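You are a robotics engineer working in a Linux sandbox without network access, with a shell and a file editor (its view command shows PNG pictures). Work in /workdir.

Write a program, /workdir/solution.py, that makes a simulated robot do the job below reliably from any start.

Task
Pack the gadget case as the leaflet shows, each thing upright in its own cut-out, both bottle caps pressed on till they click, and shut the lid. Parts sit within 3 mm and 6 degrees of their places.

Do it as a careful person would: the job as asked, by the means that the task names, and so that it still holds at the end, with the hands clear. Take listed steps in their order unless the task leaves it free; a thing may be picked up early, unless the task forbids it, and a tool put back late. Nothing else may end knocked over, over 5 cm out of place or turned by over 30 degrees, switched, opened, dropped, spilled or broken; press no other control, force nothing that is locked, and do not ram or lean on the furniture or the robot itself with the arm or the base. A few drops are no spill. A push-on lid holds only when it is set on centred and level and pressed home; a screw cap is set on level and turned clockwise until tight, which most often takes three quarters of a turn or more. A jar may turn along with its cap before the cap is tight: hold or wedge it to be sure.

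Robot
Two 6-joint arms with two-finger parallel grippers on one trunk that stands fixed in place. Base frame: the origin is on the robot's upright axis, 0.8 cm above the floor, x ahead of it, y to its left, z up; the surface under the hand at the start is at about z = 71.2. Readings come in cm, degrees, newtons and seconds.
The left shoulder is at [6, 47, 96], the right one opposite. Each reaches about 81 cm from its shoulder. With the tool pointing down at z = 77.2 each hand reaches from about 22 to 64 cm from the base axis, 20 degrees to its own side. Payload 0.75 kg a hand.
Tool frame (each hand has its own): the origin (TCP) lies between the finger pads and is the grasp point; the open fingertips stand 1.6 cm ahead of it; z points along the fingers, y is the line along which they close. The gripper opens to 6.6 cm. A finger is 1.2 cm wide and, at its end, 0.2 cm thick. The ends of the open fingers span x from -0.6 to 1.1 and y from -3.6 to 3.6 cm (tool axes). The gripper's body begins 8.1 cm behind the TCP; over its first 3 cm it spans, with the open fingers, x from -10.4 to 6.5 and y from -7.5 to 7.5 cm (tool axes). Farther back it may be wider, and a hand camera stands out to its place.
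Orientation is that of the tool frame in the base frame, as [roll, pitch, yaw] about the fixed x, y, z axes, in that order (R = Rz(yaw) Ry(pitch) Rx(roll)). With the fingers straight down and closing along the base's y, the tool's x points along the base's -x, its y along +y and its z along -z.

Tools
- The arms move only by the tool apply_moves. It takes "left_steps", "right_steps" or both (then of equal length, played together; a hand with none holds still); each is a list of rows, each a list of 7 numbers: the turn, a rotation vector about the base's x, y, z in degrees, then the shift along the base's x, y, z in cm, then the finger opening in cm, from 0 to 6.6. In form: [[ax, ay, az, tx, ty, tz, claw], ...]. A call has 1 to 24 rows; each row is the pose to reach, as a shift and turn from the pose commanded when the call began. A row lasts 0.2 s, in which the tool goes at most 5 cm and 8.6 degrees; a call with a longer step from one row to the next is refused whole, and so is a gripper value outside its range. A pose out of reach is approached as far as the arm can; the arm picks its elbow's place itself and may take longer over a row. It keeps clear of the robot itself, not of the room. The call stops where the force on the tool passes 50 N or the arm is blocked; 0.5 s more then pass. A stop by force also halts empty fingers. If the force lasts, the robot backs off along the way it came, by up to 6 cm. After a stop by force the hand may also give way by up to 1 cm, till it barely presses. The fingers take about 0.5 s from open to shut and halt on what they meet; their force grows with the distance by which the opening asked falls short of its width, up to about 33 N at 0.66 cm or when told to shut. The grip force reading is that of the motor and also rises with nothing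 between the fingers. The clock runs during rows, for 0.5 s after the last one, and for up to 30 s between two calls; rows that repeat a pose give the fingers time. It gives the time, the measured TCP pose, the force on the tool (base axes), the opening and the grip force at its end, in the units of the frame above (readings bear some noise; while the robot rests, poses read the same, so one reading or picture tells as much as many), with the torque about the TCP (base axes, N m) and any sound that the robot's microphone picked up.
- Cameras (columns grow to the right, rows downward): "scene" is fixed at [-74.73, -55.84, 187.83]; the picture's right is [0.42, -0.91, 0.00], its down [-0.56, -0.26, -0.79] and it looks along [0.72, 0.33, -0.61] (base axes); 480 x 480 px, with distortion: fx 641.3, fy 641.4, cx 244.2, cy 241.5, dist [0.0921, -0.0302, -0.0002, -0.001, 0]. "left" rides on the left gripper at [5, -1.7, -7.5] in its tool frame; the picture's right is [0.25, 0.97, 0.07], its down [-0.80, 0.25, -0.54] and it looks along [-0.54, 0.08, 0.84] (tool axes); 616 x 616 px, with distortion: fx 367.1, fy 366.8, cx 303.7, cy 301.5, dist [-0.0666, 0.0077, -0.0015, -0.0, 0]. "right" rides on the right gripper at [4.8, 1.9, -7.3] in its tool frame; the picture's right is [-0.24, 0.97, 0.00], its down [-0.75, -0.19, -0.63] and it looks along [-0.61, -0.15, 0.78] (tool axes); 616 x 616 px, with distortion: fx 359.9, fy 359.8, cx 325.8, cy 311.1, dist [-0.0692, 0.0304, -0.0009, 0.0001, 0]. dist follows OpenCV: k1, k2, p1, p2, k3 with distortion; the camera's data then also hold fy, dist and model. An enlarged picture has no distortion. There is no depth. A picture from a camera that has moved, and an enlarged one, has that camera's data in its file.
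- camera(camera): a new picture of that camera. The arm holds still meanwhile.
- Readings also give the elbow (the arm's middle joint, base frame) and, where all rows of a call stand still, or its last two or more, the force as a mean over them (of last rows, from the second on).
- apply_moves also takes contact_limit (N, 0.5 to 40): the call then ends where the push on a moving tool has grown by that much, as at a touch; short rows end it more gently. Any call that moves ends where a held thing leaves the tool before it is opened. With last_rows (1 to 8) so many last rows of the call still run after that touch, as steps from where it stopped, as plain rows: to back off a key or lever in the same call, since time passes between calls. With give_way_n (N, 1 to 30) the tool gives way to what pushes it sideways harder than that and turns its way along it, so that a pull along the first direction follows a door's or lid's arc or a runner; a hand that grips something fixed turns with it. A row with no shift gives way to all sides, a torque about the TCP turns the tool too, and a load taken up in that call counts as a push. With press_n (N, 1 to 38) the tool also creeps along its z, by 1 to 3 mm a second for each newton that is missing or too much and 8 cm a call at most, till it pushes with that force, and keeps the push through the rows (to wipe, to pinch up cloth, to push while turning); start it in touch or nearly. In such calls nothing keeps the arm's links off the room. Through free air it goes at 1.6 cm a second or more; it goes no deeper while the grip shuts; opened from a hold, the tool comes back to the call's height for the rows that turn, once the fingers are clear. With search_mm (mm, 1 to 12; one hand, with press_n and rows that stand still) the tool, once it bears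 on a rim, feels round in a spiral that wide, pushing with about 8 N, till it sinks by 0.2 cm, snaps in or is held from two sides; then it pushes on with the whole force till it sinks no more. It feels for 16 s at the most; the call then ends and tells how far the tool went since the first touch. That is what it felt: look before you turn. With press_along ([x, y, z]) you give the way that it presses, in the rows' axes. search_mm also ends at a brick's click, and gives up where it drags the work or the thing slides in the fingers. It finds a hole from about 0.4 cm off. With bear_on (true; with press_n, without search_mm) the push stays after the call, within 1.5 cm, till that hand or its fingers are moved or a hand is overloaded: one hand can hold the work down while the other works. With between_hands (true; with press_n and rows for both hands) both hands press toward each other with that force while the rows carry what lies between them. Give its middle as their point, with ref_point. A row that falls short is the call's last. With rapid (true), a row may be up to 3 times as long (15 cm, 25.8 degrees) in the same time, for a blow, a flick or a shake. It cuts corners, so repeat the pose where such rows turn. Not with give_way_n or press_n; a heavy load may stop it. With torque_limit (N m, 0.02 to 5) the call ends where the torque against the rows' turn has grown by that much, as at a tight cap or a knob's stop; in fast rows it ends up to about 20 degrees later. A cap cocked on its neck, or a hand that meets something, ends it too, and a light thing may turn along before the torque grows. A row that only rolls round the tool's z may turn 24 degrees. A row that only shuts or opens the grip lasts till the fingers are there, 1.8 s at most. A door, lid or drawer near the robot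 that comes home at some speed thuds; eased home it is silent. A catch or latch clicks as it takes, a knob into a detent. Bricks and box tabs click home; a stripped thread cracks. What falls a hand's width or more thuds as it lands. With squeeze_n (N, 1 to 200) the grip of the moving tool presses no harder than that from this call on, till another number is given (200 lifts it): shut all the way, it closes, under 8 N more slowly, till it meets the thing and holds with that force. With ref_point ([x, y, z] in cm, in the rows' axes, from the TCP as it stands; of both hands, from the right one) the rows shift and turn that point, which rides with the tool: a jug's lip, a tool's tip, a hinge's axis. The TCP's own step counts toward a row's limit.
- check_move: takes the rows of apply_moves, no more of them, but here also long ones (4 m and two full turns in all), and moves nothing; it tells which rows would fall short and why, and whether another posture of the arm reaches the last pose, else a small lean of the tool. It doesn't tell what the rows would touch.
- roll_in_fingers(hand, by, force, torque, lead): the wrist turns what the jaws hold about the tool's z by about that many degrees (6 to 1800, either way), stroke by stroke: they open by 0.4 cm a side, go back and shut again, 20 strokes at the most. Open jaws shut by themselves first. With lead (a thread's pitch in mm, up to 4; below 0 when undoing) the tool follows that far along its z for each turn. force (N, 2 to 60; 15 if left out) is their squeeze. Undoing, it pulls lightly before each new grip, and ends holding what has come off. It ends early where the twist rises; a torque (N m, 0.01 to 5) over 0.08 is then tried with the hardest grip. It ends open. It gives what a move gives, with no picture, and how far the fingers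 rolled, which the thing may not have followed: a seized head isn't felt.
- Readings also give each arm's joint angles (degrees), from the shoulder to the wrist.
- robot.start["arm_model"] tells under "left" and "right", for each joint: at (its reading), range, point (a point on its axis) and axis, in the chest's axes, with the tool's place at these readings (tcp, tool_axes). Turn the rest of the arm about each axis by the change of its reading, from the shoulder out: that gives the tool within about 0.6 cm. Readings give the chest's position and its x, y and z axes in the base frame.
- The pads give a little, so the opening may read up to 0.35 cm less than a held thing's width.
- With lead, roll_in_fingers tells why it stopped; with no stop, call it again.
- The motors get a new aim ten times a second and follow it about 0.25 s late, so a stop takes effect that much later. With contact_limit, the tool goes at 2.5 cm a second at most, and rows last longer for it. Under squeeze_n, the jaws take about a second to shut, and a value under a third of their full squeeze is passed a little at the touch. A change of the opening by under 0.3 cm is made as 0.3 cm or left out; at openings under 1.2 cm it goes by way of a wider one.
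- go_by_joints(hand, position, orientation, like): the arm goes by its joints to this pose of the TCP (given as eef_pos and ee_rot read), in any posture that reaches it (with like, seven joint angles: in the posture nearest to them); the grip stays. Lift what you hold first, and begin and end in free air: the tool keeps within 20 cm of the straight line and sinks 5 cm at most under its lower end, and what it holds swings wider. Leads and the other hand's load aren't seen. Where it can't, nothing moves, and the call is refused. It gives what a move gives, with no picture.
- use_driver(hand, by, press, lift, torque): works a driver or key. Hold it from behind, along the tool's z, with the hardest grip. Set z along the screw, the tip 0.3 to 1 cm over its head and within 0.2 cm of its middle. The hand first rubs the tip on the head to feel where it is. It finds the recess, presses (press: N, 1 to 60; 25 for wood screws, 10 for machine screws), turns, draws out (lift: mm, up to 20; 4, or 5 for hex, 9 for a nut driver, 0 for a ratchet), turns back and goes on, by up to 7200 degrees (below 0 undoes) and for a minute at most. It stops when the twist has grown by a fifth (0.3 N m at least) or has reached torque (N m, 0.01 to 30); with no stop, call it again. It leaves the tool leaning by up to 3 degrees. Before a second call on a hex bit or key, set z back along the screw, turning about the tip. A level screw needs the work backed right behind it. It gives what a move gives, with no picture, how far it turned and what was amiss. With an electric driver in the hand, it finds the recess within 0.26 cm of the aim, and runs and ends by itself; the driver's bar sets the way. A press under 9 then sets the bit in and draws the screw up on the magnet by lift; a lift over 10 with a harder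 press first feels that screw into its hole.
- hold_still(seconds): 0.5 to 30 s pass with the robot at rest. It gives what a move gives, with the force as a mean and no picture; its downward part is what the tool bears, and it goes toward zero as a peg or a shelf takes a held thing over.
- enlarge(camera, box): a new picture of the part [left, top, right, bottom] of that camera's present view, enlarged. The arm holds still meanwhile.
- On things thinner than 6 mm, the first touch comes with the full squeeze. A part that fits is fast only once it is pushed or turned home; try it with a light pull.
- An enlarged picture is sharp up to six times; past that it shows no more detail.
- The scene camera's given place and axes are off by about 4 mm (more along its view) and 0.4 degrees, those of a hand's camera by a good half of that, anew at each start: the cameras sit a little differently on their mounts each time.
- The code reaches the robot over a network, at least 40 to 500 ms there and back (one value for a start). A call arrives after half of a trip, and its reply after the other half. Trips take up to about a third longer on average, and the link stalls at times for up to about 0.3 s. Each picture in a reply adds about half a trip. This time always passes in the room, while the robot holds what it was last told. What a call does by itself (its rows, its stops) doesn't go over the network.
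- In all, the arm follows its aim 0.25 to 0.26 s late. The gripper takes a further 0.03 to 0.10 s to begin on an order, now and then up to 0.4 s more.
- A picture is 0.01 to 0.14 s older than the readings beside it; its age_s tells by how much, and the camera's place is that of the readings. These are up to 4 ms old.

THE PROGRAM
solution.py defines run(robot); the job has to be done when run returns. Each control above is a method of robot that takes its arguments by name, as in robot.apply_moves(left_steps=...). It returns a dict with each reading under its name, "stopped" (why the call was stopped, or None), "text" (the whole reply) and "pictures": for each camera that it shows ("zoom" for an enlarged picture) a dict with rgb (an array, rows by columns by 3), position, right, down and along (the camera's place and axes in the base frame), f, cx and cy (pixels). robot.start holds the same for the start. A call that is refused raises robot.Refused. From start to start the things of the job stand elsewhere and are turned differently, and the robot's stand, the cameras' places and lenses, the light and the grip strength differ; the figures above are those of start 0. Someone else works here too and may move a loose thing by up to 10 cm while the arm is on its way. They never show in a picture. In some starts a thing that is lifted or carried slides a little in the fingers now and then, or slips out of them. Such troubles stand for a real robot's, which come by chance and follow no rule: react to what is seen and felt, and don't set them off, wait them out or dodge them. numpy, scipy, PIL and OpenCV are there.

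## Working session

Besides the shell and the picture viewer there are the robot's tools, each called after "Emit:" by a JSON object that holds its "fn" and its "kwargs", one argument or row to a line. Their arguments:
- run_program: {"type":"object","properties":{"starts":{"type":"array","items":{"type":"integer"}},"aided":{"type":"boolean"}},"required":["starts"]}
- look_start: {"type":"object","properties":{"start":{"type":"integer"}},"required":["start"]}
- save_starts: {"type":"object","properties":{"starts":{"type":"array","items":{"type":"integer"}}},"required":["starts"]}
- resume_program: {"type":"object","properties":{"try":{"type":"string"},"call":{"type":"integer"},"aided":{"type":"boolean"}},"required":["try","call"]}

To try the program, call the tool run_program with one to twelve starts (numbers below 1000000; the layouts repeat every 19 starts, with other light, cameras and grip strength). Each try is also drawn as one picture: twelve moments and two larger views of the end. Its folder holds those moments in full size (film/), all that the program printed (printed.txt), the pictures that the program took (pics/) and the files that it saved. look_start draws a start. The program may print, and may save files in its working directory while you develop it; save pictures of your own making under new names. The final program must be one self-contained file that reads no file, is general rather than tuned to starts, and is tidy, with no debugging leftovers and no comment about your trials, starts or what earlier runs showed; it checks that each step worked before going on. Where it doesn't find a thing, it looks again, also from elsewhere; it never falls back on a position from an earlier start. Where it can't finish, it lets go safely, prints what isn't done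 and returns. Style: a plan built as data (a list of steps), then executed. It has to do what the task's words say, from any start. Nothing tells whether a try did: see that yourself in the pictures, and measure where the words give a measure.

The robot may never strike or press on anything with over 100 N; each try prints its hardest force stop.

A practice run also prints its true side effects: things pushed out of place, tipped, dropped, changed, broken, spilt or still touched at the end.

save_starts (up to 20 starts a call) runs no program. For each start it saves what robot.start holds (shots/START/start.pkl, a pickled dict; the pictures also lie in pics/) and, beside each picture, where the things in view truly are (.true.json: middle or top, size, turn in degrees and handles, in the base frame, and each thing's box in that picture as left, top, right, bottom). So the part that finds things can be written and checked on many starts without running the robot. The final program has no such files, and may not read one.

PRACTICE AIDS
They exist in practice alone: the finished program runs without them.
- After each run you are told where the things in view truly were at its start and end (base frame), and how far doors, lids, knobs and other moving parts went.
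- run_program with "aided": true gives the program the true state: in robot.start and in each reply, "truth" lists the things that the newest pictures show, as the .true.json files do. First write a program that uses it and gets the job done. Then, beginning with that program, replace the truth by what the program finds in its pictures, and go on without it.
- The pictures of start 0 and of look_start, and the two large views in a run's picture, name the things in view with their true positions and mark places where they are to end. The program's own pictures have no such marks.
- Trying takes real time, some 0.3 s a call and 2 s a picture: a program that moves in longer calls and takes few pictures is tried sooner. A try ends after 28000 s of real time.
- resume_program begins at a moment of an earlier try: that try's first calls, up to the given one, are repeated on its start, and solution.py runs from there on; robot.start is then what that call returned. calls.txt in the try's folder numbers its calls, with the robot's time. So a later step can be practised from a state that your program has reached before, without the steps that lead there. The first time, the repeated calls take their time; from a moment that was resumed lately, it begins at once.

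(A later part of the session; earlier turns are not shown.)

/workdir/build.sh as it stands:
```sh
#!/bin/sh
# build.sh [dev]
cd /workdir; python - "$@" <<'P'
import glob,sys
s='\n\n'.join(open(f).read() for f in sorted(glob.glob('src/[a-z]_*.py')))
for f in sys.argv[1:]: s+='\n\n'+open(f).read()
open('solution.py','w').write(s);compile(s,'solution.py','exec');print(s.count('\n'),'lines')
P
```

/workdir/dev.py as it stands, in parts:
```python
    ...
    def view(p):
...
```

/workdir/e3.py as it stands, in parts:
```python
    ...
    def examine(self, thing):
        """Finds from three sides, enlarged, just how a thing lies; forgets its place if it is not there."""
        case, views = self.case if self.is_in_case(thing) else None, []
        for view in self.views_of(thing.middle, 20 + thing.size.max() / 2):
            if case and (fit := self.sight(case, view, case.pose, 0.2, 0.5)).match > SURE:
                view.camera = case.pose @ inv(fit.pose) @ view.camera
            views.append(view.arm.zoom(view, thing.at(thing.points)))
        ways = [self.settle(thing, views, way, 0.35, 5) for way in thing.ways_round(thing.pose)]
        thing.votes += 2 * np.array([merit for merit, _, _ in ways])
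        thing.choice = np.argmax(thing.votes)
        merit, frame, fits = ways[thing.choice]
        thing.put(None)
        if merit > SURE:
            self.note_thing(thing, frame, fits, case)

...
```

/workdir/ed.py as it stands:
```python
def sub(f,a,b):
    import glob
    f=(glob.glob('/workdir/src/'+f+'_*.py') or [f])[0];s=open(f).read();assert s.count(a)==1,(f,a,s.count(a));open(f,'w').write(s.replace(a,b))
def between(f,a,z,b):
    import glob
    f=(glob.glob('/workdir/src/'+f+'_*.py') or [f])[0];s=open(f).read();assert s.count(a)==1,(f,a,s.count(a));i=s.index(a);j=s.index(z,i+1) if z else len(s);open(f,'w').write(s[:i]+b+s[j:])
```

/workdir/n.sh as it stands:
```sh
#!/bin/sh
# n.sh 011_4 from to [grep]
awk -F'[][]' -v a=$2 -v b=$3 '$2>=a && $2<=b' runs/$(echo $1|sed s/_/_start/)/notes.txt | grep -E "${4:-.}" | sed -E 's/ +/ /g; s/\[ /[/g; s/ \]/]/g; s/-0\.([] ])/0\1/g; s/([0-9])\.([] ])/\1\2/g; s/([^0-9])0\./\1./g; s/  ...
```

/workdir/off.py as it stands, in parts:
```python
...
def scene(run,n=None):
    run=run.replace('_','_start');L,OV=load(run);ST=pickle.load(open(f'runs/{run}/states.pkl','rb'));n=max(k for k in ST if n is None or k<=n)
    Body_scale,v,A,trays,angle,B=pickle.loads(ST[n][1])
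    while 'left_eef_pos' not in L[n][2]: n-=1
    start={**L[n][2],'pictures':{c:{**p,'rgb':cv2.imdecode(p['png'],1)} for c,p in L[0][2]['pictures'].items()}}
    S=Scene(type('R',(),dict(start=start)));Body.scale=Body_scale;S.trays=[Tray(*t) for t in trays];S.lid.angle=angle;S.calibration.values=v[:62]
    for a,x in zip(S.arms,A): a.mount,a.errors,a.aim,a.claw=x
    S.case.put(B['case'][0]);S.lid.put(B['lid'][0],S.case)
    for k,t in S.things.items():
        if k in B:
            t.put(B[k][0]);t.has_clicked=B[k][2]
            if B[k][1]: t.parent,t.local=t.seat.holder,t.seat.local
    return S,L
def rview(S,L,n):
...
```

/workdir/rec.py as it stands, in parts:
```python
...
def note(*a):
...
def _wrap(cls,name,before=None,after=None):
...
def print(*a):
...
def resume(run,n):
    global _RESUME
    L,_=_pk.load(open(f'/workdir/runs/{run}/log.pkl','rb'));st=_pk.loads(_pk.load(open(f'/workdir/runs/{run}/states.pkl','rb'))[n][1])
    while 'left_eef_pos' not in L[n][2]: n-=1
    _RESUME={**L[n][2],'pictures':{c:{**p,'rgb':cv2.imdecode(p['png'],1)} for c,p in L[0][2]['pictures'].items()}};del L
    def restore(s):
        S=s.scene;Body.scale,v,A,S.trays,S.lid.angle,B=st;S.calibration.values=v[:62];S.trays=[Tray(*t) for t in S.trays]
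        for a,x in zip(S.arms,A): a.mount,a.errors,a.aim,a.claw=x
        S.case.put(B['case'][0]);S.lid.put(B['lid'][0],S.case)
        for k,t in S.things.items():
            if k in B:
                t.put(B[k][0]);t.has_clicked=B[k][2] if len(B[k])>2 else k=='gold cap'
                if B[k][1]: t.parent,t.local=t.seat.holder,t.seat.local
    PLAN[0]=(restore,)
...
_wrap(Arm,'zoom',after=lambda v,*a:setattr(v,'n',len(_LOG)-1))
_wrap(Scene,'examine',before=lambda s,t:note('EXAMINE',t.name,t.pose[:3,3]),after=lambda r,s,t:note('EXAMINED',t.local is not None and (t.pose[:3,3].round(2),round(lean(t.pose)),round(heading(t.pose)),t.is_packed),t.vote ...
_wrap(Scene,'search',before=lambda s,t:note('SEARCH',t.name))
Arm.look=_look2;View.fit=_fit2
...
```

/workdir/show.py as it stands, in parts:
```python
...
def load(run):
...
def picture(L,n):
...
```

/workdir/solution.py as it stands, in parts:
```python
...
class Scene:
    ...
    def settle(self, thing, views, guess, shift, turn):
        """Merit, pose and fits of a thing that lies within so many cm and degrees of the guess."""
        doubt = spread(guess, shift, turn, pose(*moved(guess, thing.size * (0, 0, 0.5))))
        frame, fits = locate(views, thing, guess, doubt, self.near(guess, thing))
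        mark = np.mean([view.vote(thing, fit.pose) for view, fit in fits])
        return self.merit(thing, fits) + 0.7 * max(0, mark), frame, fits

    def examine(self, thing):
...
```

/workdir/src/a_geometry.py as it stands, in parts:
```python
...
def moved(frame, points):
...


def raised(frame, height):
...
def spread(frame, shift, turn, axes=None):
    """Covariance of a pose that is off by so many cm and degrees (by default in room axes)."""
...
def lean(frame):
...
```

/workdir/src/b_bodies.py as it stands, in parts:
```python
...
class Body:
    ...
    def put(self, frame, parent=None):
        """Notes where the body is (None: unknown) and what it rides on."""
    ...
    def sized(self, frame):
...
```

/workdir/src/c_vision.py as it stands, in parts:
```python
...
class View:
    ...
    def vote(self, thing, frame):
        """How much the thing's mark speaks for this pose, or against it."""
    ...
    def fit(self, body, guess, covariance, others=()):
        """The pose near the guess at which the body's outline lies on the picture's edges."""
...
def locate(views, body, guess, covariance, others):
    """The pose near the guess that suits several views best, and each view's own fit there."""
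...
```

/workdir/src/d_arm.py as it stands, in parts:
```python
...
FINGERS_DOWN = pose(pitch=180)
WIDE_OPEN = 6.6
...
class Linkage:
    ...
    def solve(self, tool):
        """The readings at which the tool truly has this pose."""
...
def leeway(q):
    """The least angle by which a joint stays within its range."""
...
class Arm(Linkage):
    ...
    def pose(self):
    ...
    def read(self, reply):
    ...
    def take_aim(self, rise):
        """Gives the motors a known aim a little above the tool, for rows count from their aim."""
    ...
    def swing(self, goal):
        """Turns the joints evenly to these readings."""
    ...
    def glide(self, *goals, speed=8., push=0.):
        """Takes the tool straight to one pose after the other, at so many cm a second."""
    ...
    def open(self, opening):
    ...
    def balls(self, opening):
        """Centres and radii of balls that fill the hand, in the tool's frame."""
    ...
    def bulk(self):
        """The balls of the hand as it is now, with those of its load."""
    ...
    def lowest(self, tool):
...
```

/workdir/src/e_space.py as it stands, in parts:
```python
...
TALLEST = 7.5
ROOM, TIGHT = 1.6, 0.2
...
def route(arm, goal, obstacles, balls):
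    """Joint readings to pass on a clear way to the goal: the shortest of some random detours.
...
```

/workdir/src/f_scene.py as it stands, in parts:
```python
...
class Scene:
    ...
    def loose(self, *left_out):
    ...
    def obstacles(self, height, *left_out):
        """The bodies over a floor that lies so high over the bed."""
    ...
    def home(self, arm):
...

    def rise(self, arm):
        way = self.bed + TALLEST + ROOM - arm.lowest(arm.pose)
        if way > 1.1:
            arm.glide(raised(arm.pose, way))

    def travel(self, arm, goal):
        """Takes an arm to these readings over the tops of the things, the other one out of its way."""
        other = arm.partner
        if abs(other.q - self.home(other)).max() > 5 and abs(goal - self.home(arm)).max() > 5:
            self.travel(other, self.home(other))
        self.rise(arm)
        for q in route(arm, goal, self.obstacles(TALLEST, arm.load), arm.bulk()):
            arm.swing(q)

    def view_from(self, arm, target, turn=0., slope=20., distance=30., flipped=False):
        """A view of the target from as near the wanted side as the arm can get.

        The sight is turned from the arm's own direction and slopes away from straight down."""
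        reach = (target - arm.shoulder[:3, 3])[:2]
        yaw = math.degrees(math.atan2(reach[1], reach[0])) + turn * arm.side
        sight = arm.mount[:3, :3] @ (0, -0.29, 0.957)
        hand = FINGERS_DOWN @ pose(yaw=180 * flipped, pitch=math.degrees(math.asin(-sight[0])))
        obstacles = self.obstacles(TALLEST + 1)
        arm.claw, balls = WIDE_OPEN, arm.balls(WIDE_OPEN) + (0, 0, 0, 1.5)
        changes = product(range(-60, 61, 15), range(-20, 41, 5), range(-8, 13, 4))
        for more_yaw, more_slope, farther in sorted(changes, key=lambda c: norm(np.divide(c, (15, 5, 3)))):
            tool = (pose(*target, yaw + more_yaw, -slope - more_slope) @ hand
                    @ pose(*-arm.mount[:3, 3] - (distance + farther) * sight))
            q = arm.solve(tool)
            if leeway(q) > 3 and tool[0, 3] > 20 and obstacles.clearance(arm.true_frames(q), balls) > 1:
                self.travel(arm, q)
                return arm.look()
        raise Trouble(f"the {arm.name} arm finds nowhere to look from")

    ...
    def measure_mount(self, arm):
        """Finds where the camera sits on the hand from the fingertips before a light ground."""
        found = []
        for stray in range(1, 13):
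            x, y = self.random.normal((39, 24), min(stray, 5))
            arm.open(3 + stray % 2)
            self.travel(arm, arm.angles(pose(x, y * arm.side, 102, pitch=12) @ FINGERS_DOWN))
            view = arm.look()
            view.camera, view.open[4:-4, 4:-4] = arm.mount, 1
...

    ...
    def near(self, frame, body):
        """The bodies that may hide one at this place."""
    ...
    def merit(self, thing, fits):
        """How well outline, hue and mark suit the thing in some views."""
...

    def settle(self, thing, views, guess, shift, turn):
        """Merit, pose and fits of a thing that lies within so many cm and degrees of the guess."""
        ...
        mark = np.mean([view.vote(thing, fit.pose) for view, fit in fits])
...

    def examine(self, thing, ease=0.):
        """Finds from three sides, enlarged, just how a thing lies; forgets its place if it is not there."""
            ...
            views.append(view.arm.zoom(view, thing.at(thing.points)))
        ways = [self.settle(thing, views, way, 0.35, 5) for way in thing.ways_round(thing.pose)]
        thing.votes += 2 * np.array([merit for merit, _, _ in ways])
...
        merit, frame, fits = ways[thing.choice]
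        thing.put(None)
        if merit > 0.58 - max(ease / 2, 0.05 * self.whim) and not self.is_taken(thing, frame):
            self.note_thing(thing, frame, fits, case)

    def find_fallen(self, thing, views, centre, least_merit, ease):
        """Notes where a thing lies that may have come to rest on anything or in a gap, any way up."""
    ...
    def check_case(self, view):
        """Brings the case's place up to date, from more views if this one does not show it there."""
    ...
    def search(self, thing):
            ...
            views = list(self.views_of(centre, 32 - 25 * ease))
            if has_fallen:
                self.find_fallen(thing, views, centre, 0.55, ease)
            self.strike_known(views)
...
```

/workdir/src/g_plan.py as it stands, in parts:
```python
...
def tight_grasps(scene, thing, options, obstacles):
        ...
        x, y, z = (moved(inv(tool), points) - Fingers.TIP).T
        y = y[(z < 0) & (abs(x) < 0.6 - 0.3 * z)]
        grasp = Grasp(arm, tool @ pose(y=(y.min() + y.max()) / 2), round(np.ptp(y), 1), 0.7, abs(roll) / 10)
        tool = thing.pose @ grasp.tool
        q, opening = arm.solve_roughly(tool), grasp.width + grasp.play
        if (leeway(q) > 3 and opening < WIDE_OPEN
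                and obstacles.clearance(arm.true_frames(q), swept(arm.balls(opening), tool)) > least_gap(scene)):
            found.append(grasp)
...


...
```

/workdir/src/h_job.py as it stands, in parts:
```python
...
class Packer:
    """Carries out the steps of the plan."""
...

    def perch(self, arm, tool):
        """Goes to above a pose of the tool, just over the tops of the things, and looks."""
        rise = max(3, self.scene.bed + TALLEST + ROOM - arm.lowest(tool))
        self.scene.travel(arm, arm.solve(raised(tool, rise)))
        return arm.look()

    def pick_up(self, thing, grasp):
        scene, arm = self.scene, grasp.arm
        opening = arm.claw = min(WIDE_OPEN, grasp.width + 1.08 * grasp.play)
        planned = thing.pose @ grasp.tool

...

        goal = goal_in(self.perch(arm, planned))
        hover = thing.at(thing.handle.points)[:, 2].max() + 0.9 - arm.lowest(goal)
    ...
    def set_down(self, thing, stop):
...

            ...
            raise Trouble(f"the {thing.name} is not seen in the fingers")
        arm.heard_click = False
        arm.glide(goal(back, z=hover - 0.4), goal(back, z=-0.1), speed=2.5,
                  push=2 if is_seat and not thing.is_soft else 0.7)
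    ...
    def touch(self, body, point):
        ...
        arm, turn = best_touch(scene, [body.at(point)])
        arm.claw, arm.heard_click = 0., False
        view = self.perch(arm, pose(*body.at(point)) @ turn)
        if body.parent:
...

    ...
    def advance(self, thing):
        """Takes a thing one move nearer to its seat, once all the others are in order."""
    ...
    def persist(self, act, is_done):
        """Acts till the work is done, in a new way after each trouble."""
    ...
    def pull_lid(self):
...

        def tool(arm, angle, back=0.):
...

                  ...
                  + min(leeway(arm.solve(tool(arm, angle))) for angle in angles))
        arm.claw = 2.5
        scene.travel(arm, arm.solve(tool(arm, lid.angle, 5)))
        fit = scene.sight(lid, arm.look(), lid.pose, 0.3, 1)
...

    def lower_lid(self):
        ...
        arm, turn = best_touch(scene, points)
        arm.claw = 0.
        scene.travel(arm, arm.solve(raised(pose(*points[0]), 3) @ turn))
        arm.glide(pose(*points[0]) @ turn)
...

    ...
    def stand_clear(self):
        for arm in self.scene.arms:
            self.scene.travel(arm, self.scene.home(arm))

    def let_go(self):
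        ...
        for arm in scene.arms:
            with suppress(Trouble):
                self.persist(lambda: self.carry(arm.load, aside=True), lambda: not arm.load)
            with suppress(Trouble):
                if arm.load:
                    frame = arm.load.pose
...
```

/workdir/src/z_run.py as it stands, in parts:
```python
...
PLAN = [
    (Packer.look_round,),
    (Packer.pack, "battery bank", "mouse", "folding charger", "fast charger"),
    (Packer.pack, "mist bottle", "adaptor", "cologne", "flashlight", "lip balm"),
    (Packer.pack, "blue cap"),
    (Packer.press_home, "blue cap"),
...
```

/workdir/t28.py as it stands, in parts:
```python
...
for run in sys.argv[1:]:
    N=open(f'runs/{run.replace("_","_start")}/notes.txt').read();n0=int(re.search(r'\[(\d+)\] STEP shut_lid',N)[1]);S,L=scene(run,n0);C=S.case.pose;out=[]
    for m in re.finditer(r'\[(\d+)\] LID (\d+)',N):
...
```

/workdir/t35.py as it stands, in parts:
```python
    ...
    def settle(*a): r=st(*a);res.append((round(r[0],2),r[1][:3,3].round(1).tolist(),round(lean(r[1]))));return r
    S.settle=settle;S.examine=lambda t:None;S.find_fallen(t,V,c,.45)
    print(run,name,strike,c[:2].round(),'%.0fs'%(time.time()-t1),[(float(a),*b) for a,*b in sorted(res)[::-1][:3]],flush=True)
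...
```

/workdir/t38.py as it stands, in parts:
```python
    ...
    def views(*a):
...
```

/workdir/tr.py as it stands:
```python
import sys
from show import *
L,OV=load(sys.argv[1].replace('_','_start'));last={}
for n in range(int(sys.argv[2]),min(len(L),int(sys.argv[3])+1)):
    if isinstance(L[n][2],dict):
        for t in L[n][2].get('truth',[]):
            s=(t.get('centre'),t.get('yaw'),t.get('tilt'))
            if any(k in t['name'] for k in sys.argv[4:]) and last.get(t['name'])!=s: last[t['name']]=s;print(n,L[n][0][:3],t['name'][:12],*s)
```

View /workdir/tmp/a.png

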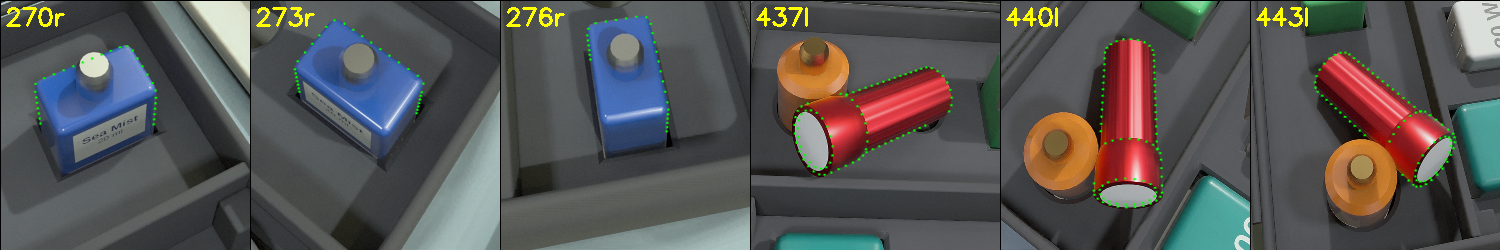

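```bash
cd /workdir && python - <<'E'
from ed import *
sub('f','''        return self.merit(thing, fits) + 0.7 * max(0, mark), frame, fits
''','''        sunk = self.bed - 0.15 - moved(thing.sized(frame), thing.points)[:, 2].min()
        return self.merit(thing, fits) + 0.7 * max(0, mark) - 0.2 * max(0, sunk), frame, fits
''')
sub('f','''        thing.choice = np.argmax(thing.votes)
''','''        thing.choice = np.argmax(thing.votes + [0.06 * frame[2, 2] for _, frame, _ in ways])
''')
E
python t38.py 030_53:mist:266 030_53:mist:334 030_53:blue:532 030_55:ear:164 | cut -c1-200
cat > x1.py <<'E'
resume('030_start55',130)
_restore=PLAN[0][0]
def _lost(p):
    _restore(p);t=p.scene.things['mouse'];t.put(pose(52,19,73));t.put(None);t.has_fallen=t.was_dropped=True;p.moved_aside=set()
    for a in p.scene.arms: a.take_aim(.5)
    p.persist(lambda:(p.moved_aside.update(p.scene.loose()),p.advance(t)),lambda:t.is_packed)
PLAN[:]=[(_lost,),(Packer.stand_clear,)]
E
python - <<'E'
s=open('/workdir/rec.py').read()
s=s.replace("st=_pk.loads(_pk.load(open(f'/workdir/runs/{run}/states.pkl','rb'))[n][1])","ST=_pk.load(open(f'/workdir/runs/{run}/states.pkl','rb'));st=_pk.loads(ST[max(k for k in ST if k<=n)][1])")
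s=s.replace("before=lambda s,t:note('EXAMINE'","before=lambda s,t,*a:note('EXAMINE'").replace("after=lambda r,s,t:note('EXAMINED'","after=lambda r,s,t,*a:note('EXAMINED'")
s=s.replace("_wrap(Scene,'search'","_wrap(Packer,'nudge',before=lambda s,t:note('NUDGE',t.name))\n_wrap(Scene,'search'")
open('/workdir/rec.py','w').write(s)
E
./build.sh rec.py x1.py
```

```text
[] 030_53:mist:266 (array([52. , -8.7, 75.4]), 2, -6) [1.4  1.33 1.17 1.25]
[] 030_53:mist:334 (array([52.1, -8.5, 75.4]), 180, 175) [1.72 1.72 1.24 1.25]
[nan, nan, nan, 0.03, 0.0, 0.0] 030_53:blue:532 (array([ 35.9, -30. ,  73.1]), 0, -109) [1.57 1.51]
[0.01, 0.0, 0.01, 0.0, 0.0, 0.0] 030_55:ear:164 False [1.44 1.44 1.67 1.66]
2331 lines
```

Emit:
{"fn": "resume_program", "kwargs": {
  "try": "030_start55",
  "call": 130,
  "aided": true
}}

```text
start 55: the program ran to its end; ended at 954 s after 152 calls; force stops 0; side effects: none; picture: runs/031_start55/film.png
truly, at the start (base frame, cm): gadget case middle [45.8, 4.1, 73.6], turned -88.0 degrees; foam insert middle [57.9, -25.1, 73.5], turned 95.0 degrees; mini battery bank middle [41.7, -18.4, 72.8], turned -130.0 degrees; folding charger middle [33.8, 23.8, 72.9], turned 51.0 degrees; fast charger middle [35.3, 41.1, 72.9], turned 136.0 degrees; travel mouse middle [46.8, 44.3, 73.0], turned 92.0 degrees; cologne bottle middle [29.0, 39.7, 74.7], turned 134.0 degrees; lip balm middle [46.9, -30.4, 74.7], turned 55.0 degrees; travel adaptor middle [47.6, -26.2, 74.1], turned 47.0 degrees; mini flashlight middle [49.9, 34.8, 74.8], turned -13.0 degrees; body mist bottle middle [41.1, 33.2, 74.6], turned 30.0 degrees; earbud case middle [47.8, 26.3, 72.8], turned 76.0 degrees; card reader middle [39.8, -25.8, 72.6], turned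 58.0 degrees; cable reel middle [32.0, 32.2, 72.7], turned 97.0 degrees; mint tin middle [42.1, 22.5, 72.6], turned 26.0 degrees; cologne cap middle [39.5, -29.9, 72.4], turned 100.0 degrees
truly, at the end (base frame, cm): gadget case middle [47.1, 3.0, 73.6], turned -94.0 degrees; foam insert middle [57.9, -25.2, 73.5], turned 95.0 degrees; mini battery bank middle [43.6, 11.6, 73.0], turned -94.0 degrees; folding charger middle [33.8, 23.8, 72.9], turned 51.0 degrees; fast charger middle [35.3, 41.1, 72.9], turned 136.0 degrees; travel mouse middle [54.8, 17.7, 72.6], turned 89.0 degrees; cologne bottle middle [29.0, 39.7, 74.7], turned 134.0 degrees; lip balm middle [46.9, -30.5, 74.7], turned 55.0 degrees; travel adaptor middle [47.6, -26.3, 74.1], turned 47.0 degrees; mini flashlight middle [49.9, 34.8, 74.8], turned -13.0 degrees; body mist bottle middle [41.1, 33.2, 74.6], turned 30.0 degrees; earbud case middle [47.8, 26.3, 72.8], turned 76.0 degrees; card reader middle [39.8, -25.9, 72.6], turned 58.0 degrees; cable reel middle [32.0, 32.2, 72.7], turned 97.0 degrees; mint tin middle [42.1, 22.5, 72.6], turned 26.0 degrees; cologne cap middle [39.4, -30.0, 72.4], turned 100.0 degrees
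Stopped because no arm reaches there to press. Not done:
18 no arm can take the mouse to its place | 18 no arm can take the mouse to its place | 18 no arm can take the mouse to its place | 23 no arm can take the mouse to its place | 49 the fingers did not close on the mouse | 54 the mouse is not where it was | 82 the fingers did not close on the mouse | 89 no arm can take the mouse to its place | 149 no arm reaches there to press | 149 no arm reaches there to press | 149 no arm reaches there to press | 149 no arm reaches there to press | 149 no arm reaches there to press
calls 153 pics 46 real 672 cpu 287 mem 708
```

```bash
cd /workdir && python tr.py 031_55 0 152 mouse "gadget case"|cut -c1-70; ./n.sh 031_55 0 152 'EXAMINED|PICK|PUT|NUDGE|grip .0'|cut -c1-120; rm -f tmp/*.png; python show.py 031_55 25-42 140-149 s=250 c=6
```

```text
0 sta gadget case [45.8, 4.2, 73.6] -89.0 0
0 sta travel mouse [53.1, 18.5, 73.6] -93.0 93
22 app travel mouse [53.2, 18.4, 73.7] -78.0 94
23 app travel mouse [53.6, 18.9, 73.7] -33.0 93
24 app gadget case [47.0, 3.3, 73.6] -92.0 0
24 app travel mouse [53.4, 20.6, 73.3] 103.0 20
47 app travel mouse [53.5, 20.5, 73.2] 102.0 19
48 app travel mouse [54.5, 18.4, 72.6] 97.0 0
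49 app gadget case [46.9, 2.5, 73.6] -93.0 0
49 app travel mouse [54.7, 17.2, 72.6] 90.0 0
50 app travel mouse [54.6, 17.2, 72.6] 90.0 0
82 app gadget case [47.2, 3.0, 73.6] -93.0 0
82 app travel mouse [54.8, 17.7, 72.6] 89.0 0
90 app gadget case [47.1, 3.0, 73.6] -94.0 0
[18] EXAMINED (array([52.8 , 20.19, 73.83]), 93, 3, False) [1.11 1.23 .8 .9]
[18] NUDGE mouse
[42] EXAMINED (array([53.1 , 21.55, 72.17]), 24, -166, False) [.92 1.65 1.17 1.19]
[42] PICK mouse left [53.1 21.55 72.17] w 4.0 tool z [.33 -.03 -.94] x [-.94 -.08 -.33]
[49] PICK mouse left [53.07 21.52 72.08] w 4.5 tool z [.11 -.08 -.99] x [.98 .19 .1]
[74] EXAMINED (array([41.91, -4.87, 71.66]), 2, 177, False) [.54 .88 .7 .52]
[74] PICK mouse right [41.91 -4.87 71.66] w 4.7 tool z [.39 -.21 -.89] x [-.91 .03 -.41]
[82] NUDGE mouse
[123] EXAMINED False [.77 .78 .53 .56]
[133] EXAMINED False [.87 .83 .64 .63]
[149] EXAMINED (array([78.87, -10.46, 75.93]), 134, 41, False) [.55 .62 1.09 1.08]
[149] NUDGE mouse
[149] NUDGE mouse
[149] NUDGE mouse
[149] NUDGE mouse
```

View /workdir/tmp/a.png

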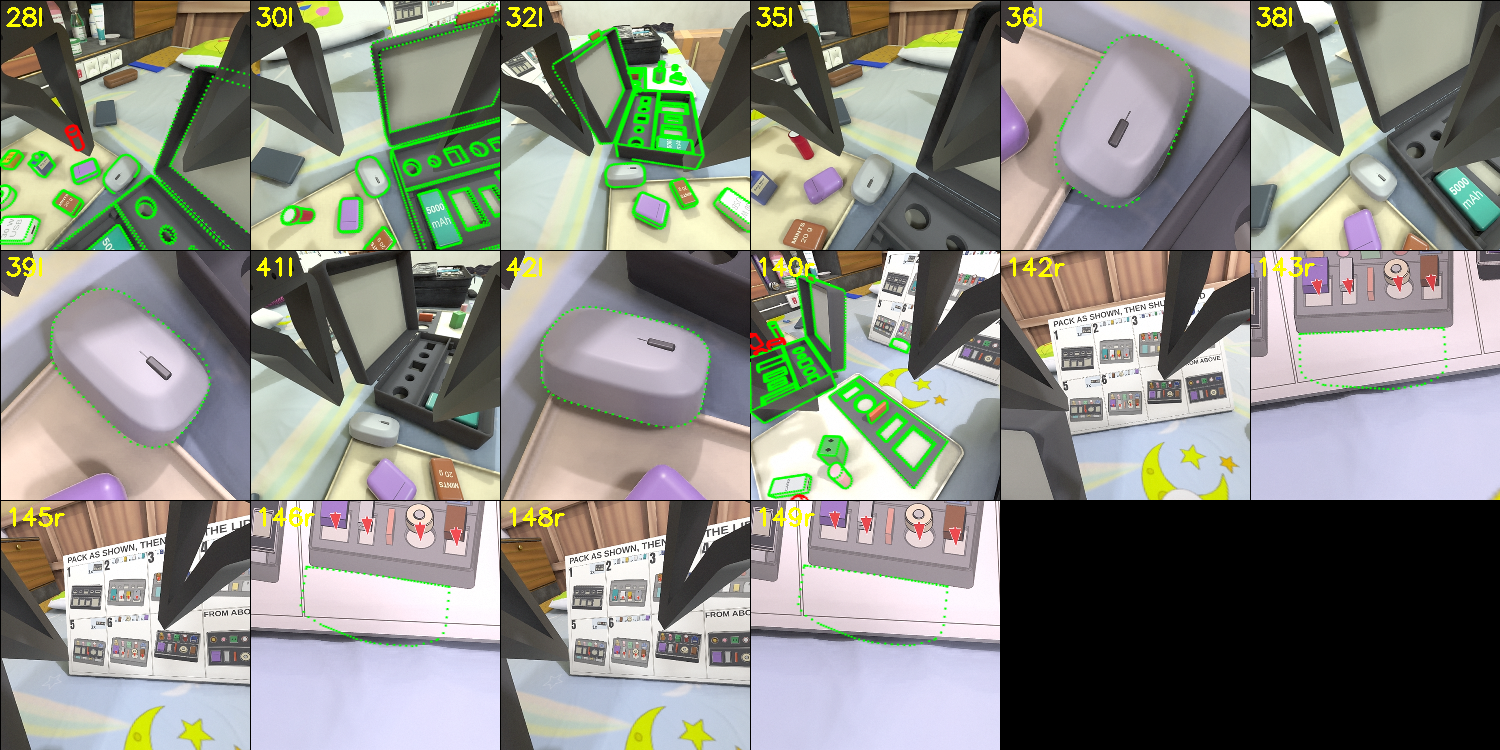

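```bash
cd /workdir && grep -n "claw" src/f_scene.py src/h_job.py | cut -c1-140; python - <<'E'
from ed import *
between('f','    def rise(self','    def view_from(','''    def rise(self, arm):
        """Lifts a hand straight up till it is over the tops of the things."""
        way = self.bed + TALLEST + ROOM - arm.lowest(arm.pose)
        if way > 1.1:
            arm.glide(raised(arm.pose, way))

    def travel(self, arm, goal, claw):
        """Takes an arm to these readings and this opening, the other one out of its way."""
        other = arm.partner
        if abs(other.q - self.home(other)).max() > 5 and abs(goal - self.home(arm)).max() > 5:
            self.travel(other, self.home(other), other.claw)
        self.rise(arm)
        arm.claw = claw
        for q in route(arm, goal, self.obstacles(TALLEST, arm.load), arm.bulk()):
            arm.swing(q)

''')
sub('f','''        obstacles = self.obstacles(TALLEST + 1)
        arm.claw, balls = WIDE_OPEN, arm.balls(WIDE_OPEN) + (0, 0, 0, 1.5)
''','''        obstacles, balls = self.obstacles(TALLEST + 1), arm.balls(WIDE_OPEN) + (0, 0, 0, 1.5)
''')
sub('f','self.travel(arm, q)','self.travel(arm, q, WIDE_OPEN)')
sub('f','pitch=12) @ FINGERS_DOWN))','pitch=12) @ FINGERS_DOWN), arm.claw)')
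sub('h','def perch(self, arm, tool):','def perch(self, arm, tool, claw=0.):')
sub('h','self.scene.travel(arm, arm.solve(raised(tool, rise)))','self.scene.travel(arm, arm.solve(raised(tool, rise)), claw)')
sub('h','opening = arm.claw = min(','opening = min(')
sub('h','self.perch(arm, planned))','self.perch(arm, planned, opening))')
sub('h','''        arm.claw, arm.heard_click = 0., False
''','''        arm.heard_click = False
''')
sub('h','''        arm.claw = 2.5
        scene.travel(arm, arm.solve(tool(arm, lid.angle, 5)))''','''        scene.travel(arm, arm.solve(tool(arm, lid.angle, 5)), 2.5)''')
sub('h','''        arm.claw = 0.
        scene.travel(arm, arm.solve(raised(pose(*points[0]), 3) @ turn))''','''        scene.travel(arm, arm.solve(raised(pose(*points[0]), 3) @ turn), 0.)''')
sub('h','self.scene.travel(arm, self.scene.home(arm))','self.scene.travel(arm, self.scene.home(arm), arm.claw)')
between('f','    def settle(','    def examine(','''    def settle(self, thing, views, guess, shift, turn, rigour=0.):
        """Merit, pose and fits of a thing that lies within so many cm and degrees of the guess.

        Rigour is the weight against it of a mark that ought to show there but does not."""
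        doubt = spread(guess, shift, turn, pose(*moved(guess, thing.size * (0, 0, 0.5))))
        frame, fits = locate(views, thing, guess, doubt, self.near(guess, thing))
        mark = np.mean([view.vote(thing, fit.pose) for view, fit in fits])
        sunk = self.bed - 0.15 - moved(thing.sized(frame), thing.points)[:, 2].min()
        return self.merit(thing, fits) + mark * (0.7 if mark > 0 else rigour) - 0.2 * max(0, sunk), frame, fits

''')
sub('f','self.settle(thing, views, way, 0.35, 5)','self.settle(thing, views, way, 0.35, 5, 2)')
sub('f','0.58 - max(ease / 2, 0.05 * self.whim)','0.57 - ease / 2')
sub('f','''            if has_fallen:
                self.find_fallen(thing, views, centre, 0.55''','''            with suppress(Trouble):
                self.check_case(views[1])
            if has_fallen:
                self.find_fallen(thing, views, centre, 0.55''')
sub('g','''        y = y[(z < 0) & (abs(x) < 0.6 - 0.3 * z)]
''','''        y, beyond = (y[(z < depth) & (abs(x) < 0.6 + 0.3 * abs(z))] for depth in (0, 0.5))
''')
sub('g','''        if (leeway(q) > 3 and opening < WIDE_OPEN
''','''        if (leeway(q) > 3 and opening < WIDE_OPEN and np.ptp(beyond) < grasp.width + 0.3
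''')
E
grep -n "claw" src/f_scene.py src/h_job.py | wc -l; python t37.py 027_43 batt 122 3|tail -3|cut -c1-200; sed -i 's/S.find_fallen(t,V,c,.45)/S.find_fallen(t,V,c,.45,0)/' t35.py; python t38.py 031_55:mouse:63 031_55:mouse:32 028_49:mouse:87 030_58:blue:590 030_54:gold:1302 030_57:flash:1258 030_52:flash:433| sed 's/^.*\] 0/0/'; python t37.py 031_55 mouse 42 |cut -c1-200
```

```text
src/f_scene.py:74:        arm.claw, balls = WIDE_OPEN, arm.balls(WIDE_OPEN) + (0, 0, 0, 1.5)
src/h_job.py:29:        opening = arm.claw = min(WIDE_OPEN, grasp.width + 1.08 * grasp.play)
src/h_job.py:118:        arm.claw, arm.heard_click = 0., False
src/h_job.py:235:        arm.claw = 2.5
src/h_job.py:254:        arm.claw = 0.
7
0 3.3 ('left', [[-0.06, 0.99, -0.15], [0.08, -0.15, -0.99], [-3.32, 8.56, 4.08]], (np.float64(4.0), 0.7, np.float64(0.9800766152962073))) 5s
0.5 4.0 ('left', [[0.08, -0.99, 0.14], [0.16, -0.12, -0.98], [-4.06, 8.47, 3.97]], (np.float64(4.1), 0.7, np.float64(1.0923093276816842))) 5s
1.5 4.9 ('left', [[0.06, -0.99, 0.13], [0.08, -0.13, -0.99], [-4.07, 8.47, 3.94]], (np.float64(4.0), 0.7, np.float64(1.1138860293660984))) 5s
031_55:mouse:63 False [0.07 0.14 0.18 0.7 ]
031_55:mouse:32 (array([53.2, 21. , 73.4]), 24, -167) [0.53 1.78 1.2  1.19]
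028_49:mouse:87 (array([46.5,  1.1, 74.9]), 2, 10) [3.14 0.64 1.28 1.27]
030_58:blue:590 (array([39.2, -0.8, 75.5]), 89, -177) [1.72 1.49]
030_54:gold:1302 (array([44.9,  2.2, 75.3]), 85, 172) [1.33 1.77]
030_57:flash:1258 (array([56.5,  6. , 75.1]), 76, 76) [3.36 1.09]
030_52:flash:433 (array([45.1,  8.6, 76.8]), 70, 138) [1.15 1.05]
[[ 0.98 -0.19  0.07  8.07]
 [ 0.2   0.89 -0.4  16.72]
 [ 0.02  0.41  0.91  0.63]
 [ 0.    0.    0.    1.  ]]
0 inf None 4s
0.5 inf None 4s
1.5 inf None 4s
```

```bash
cd /workdir && cat > t39.py <<'E'
# all recorded examinations, replayed: verdict against truth
import re,subprocess,sys
from off import *
for run in sys.argv[1:]:
  txt=open(f'runs/{run.replace("_","_start")}/notes.txt').read();L,OV=load(run.replace('_','_start'))
  import off;off.load=lambda r:(L,OV);k=0
  for n,name,res in re.findall(r'\[(\d+)\] EXAMINE ([a-z ]+?) \[.*?EXAMINED (.)',txt,re.S):
    n=int(n);k+=res=='F'
    if res=='F' and k%3: continue
    S,_=scene(run,n);t=S.things[name]
    ns=[m for m in range(n+1,len(L)-1) if L[m][0]=='camera' and L[m+1][0]=='enlarge'][:3]
    F=[f for f in OV[ns[0]+1] if f[0]==t.name][0];t.has_fallen=t.was_dropped=True;t.put(F[4])
    def views(*a):
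        for m in ns:
            v=rview(S,L,m);v.arm.robot.enlarge=lambda **k:{'pictures':{'zoom':picture(L,m+1)}};yield v
    W=[];st=S.settle;S.settle=lambda *a:(W.append(st(*a)),W[-1])[1];S.views_of=views;S.examine(t);m,f,_=W[t.choice];f=t.pose if t.local is not None else f
    T=[x for j in range(ns[-1]+2) if isinstance(L[j][2],dict) for x in L[j][2].get('truth') or [] if TN.get(x['name'],x['name'])==name]
    mid=moved(t.sized(f),t.size*(0,0,.5));d=norm(mid-T[-1]['middle']) if T else -1
    if d<1.6 or m>.45: print(run,n,name[:6],'m%.2f'%m,'ok' if t.local is not None else '--','d%.1f'%d,'lean',round(lean(f)),T and T[-1].get('tilted',T[-1].get('tilt')),flush=True)
E
grep -o "get([^)]*)" tr.py | head -3; (python t39.py 030_52 030_54 030_55 028_48 > tmp/e1.txt 2>&1 & python t39.py 030_53 030_57 030_58 028_51 028_50 > tmp/e2.txt 2>&1; wait); cat tmp/e1.txt tmp/e2.txt | sed 's/^0[23][08]_//' | paste - - -
```

```text
get('truth',[])
get('centre')
get('yaw')
Traceback (most recent call last):	  File "/workdir/t39.py", line 18, in <module>	    mid=moved(t.sized(f),t.size*(0,0,.5));d=norm(mid-T[-1]['middle']) if T else -1
  File "/workdir/t39.py", line 18, in <module>	    mid=moved(t.sized(f),t.size*(0,0,.5));d=norm(mid-T[-1]['middle']) if T else -1	                                                     ~~~~~^^^^^^^^^^
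KeyError: 'middle'		
```

```bash
cd /workdir && cat tr.py | tail -5 | cut -c1-260; sed -i "s/T\[-1\]\['middle'\]/T[-1]['centre']/" t39.py; (python t39.py 030_52 030_54 030_55 028_48 > tmp/e1.txt 2>&1 & python t39.py 030_53 030_57 030_58 028_51 028_50 > tmp/e2.txt 2>&1; wait); cat tmp/e1.txt tmp/e2.txt | sed 's/^0[23][08]_//' | paste - - -
```

```text
for n in range(int(sys.argv[2]),min(len(L),int(sys.argv[3])+1)):
    if isinstance(L[n][2],dict):
        for t in L[n][2].get('truth',[]):
            s=(t.get('centre'),t.get('yaw'),t.get('tilt'))
            if any(k in t['name'] for k in sys.argv[4:]) and last.get(t['name'])!=s: last[t['name']]=s;print(n,L[n][0][:3],t['name'][:12],*s)
52 114 mouse m0.76 ok d1.1 lean 1 0	52 201 fast c m0.88 ok d0.9 lean 180 180	52 296 mist b m0.80 ok d0.8 lean 72 72
52 368 adapto m0.92 ok d0.7 lean 66 66	52 434 flashl m0.62 ok d0.9 lean 70 73	52 535 gold c m0.79 ok d0.8 lean 1 0
52 554 gold c m0.83 ok d0.8 lean 0 0	52 648 earbud m0.83 ok d1.0 lean 172 173	52 721 mint t m0.82 ok d0.8 lean 50 47
52 810 card r m1.19 ok d0.8 lean 1 0	54 92 batter m1.20 ok d1.0 lean 1 0	54 265 adapto m0.90 ok d1.3 lean 0 0
54 383 cologn m0.82 ok d1.0 lean 0 0	54 411 cologn m0.81 ok d1.0 lean 0 0	54 464 cologn m0.86 ok d1.7 lean 162 162
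54 529 blue c m0.80 ok d0.7 lean 1 0	54 859 gold c m0.39 -- d1.0 lean 121 90	54 1303 gold c m0.77 ok d1.0 lean 85 90
54 1403 insert m0.69 ok d1.2 lean 0 0	54 1476 mint t m0.88 ok d1.3 lean 1 0	54 1534 card r m1.20 ok d1.3 lean 14 13
55 136 mouse m0.57 -- d0.4 lean 92 93	55 164 earbud m0.83 -- d0.6 lean 179 180	55 200 mint t m0.93 ok d0.6 lean 2 0
48 88 batter m1.05 ok d0.8 lean 13 15	48 174 fast c m0.85 ok d1.0 lean 89 90	48 196 fast c m0.88 ok d0.9 lean 89 90
48 286 mouse m0.95 ok d1.5 lean 1 0	48 356 mist b m0.80 ok d1.2 lean 89 90	48 447 cologn m0.72 ok d1.1 lean 90 90
53 132 fast c m0.95 ok d0.6 lean 1 0	53 194 mouse m1.00 ok d0.5 lean 4 0	53 266 mist b m0.70 ok d1.5 lean 2 0
53 288 mist b m0.78 ok d1.5 lean 0 0	53 334 mist b m0.86 ok d1.2 lean 180 180	53 485 lip ba m0.95 ok d0.5 lean 0 0
53 533 blue c m0.78 ok d-1.0 lean 0 []	53 722 blue c m1.07 ok d-1.0 lean 180 []	57 136 fast c m0.88 ok d0.5 lean 90 90
57 1258 flashl m1.01 ok d0.5 lean 76 76	57 1337 adapto m0.89 ok d0.5 lean 0 0	57 1375 adapto m0.91 ok d0.5 lean 0 0
57 1447 lip ba m0.95 ok d0.4 lean 0 0	57 1497 blue c m0.74 ok d31.0 lean 2 0	58 83 batter m0.85 ok d1.1 lean 92 90
58 229 fast c m0.96 ok d0.9 lean 2 0	58 326 adapto m0.89 ok d0.8 lean 60 59	58 377 cologn m0.82 ok d1.0 lean 0 0
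58 462 lip ba m1.04 ok d1.1 lean 91 90	58 508 blue c m0.78 ok d1.1 lean 0 0	58 589 blue c m0.82 ok d6.2 lean 89 93
58 837 blue c m0.46 -- d82.9 lean 80 88	58 1356 blue c m0.47 -- d51.1 lean 105 86	58 1801 blue c m0.46 -- d41.4 lean 89 88
51 81 batter m1.20 ok d0.3 lean 1 0	51 200 mouse m0.97 ok d0.5 lean 4 0	51 269 mist b m0.76 ok d0.6 lean 90 90
51 339 cologn m0.85 ok d0.2 lean 0 0	51 386 cologn m0.80 ok d0.3 lean 180 180	50 84 foldin m0.95 ok d0.6 lean 1 0
50 130 batter m1.14 ok d0.4 lean 1 0	50 157 batter m1.16 ok d0.4 lean 1 0	50 223 fast c m0.94 ok d0.6 lean 31 32
50 270 mouse m0.91 ok d0.3 lean 2 0	50 355 mist b m0.78 ok d0.4 lean 0 0	50 423 mist b m0.75 ok d0.4 lean 89 90
50 509 adapto m0.81 ok d0.6 lean 90 90	50 591 flashl m0.83 ok d0.4 lean 88 88	50 709 lip ba m0.64 -- d124.8 lean 90 90
50 737 insert m0.81 ok d0.4 lean 0 0		
```

```bash
cd /workdir
./build.sh rec.py inject.py
```

```text
2348 lines
```

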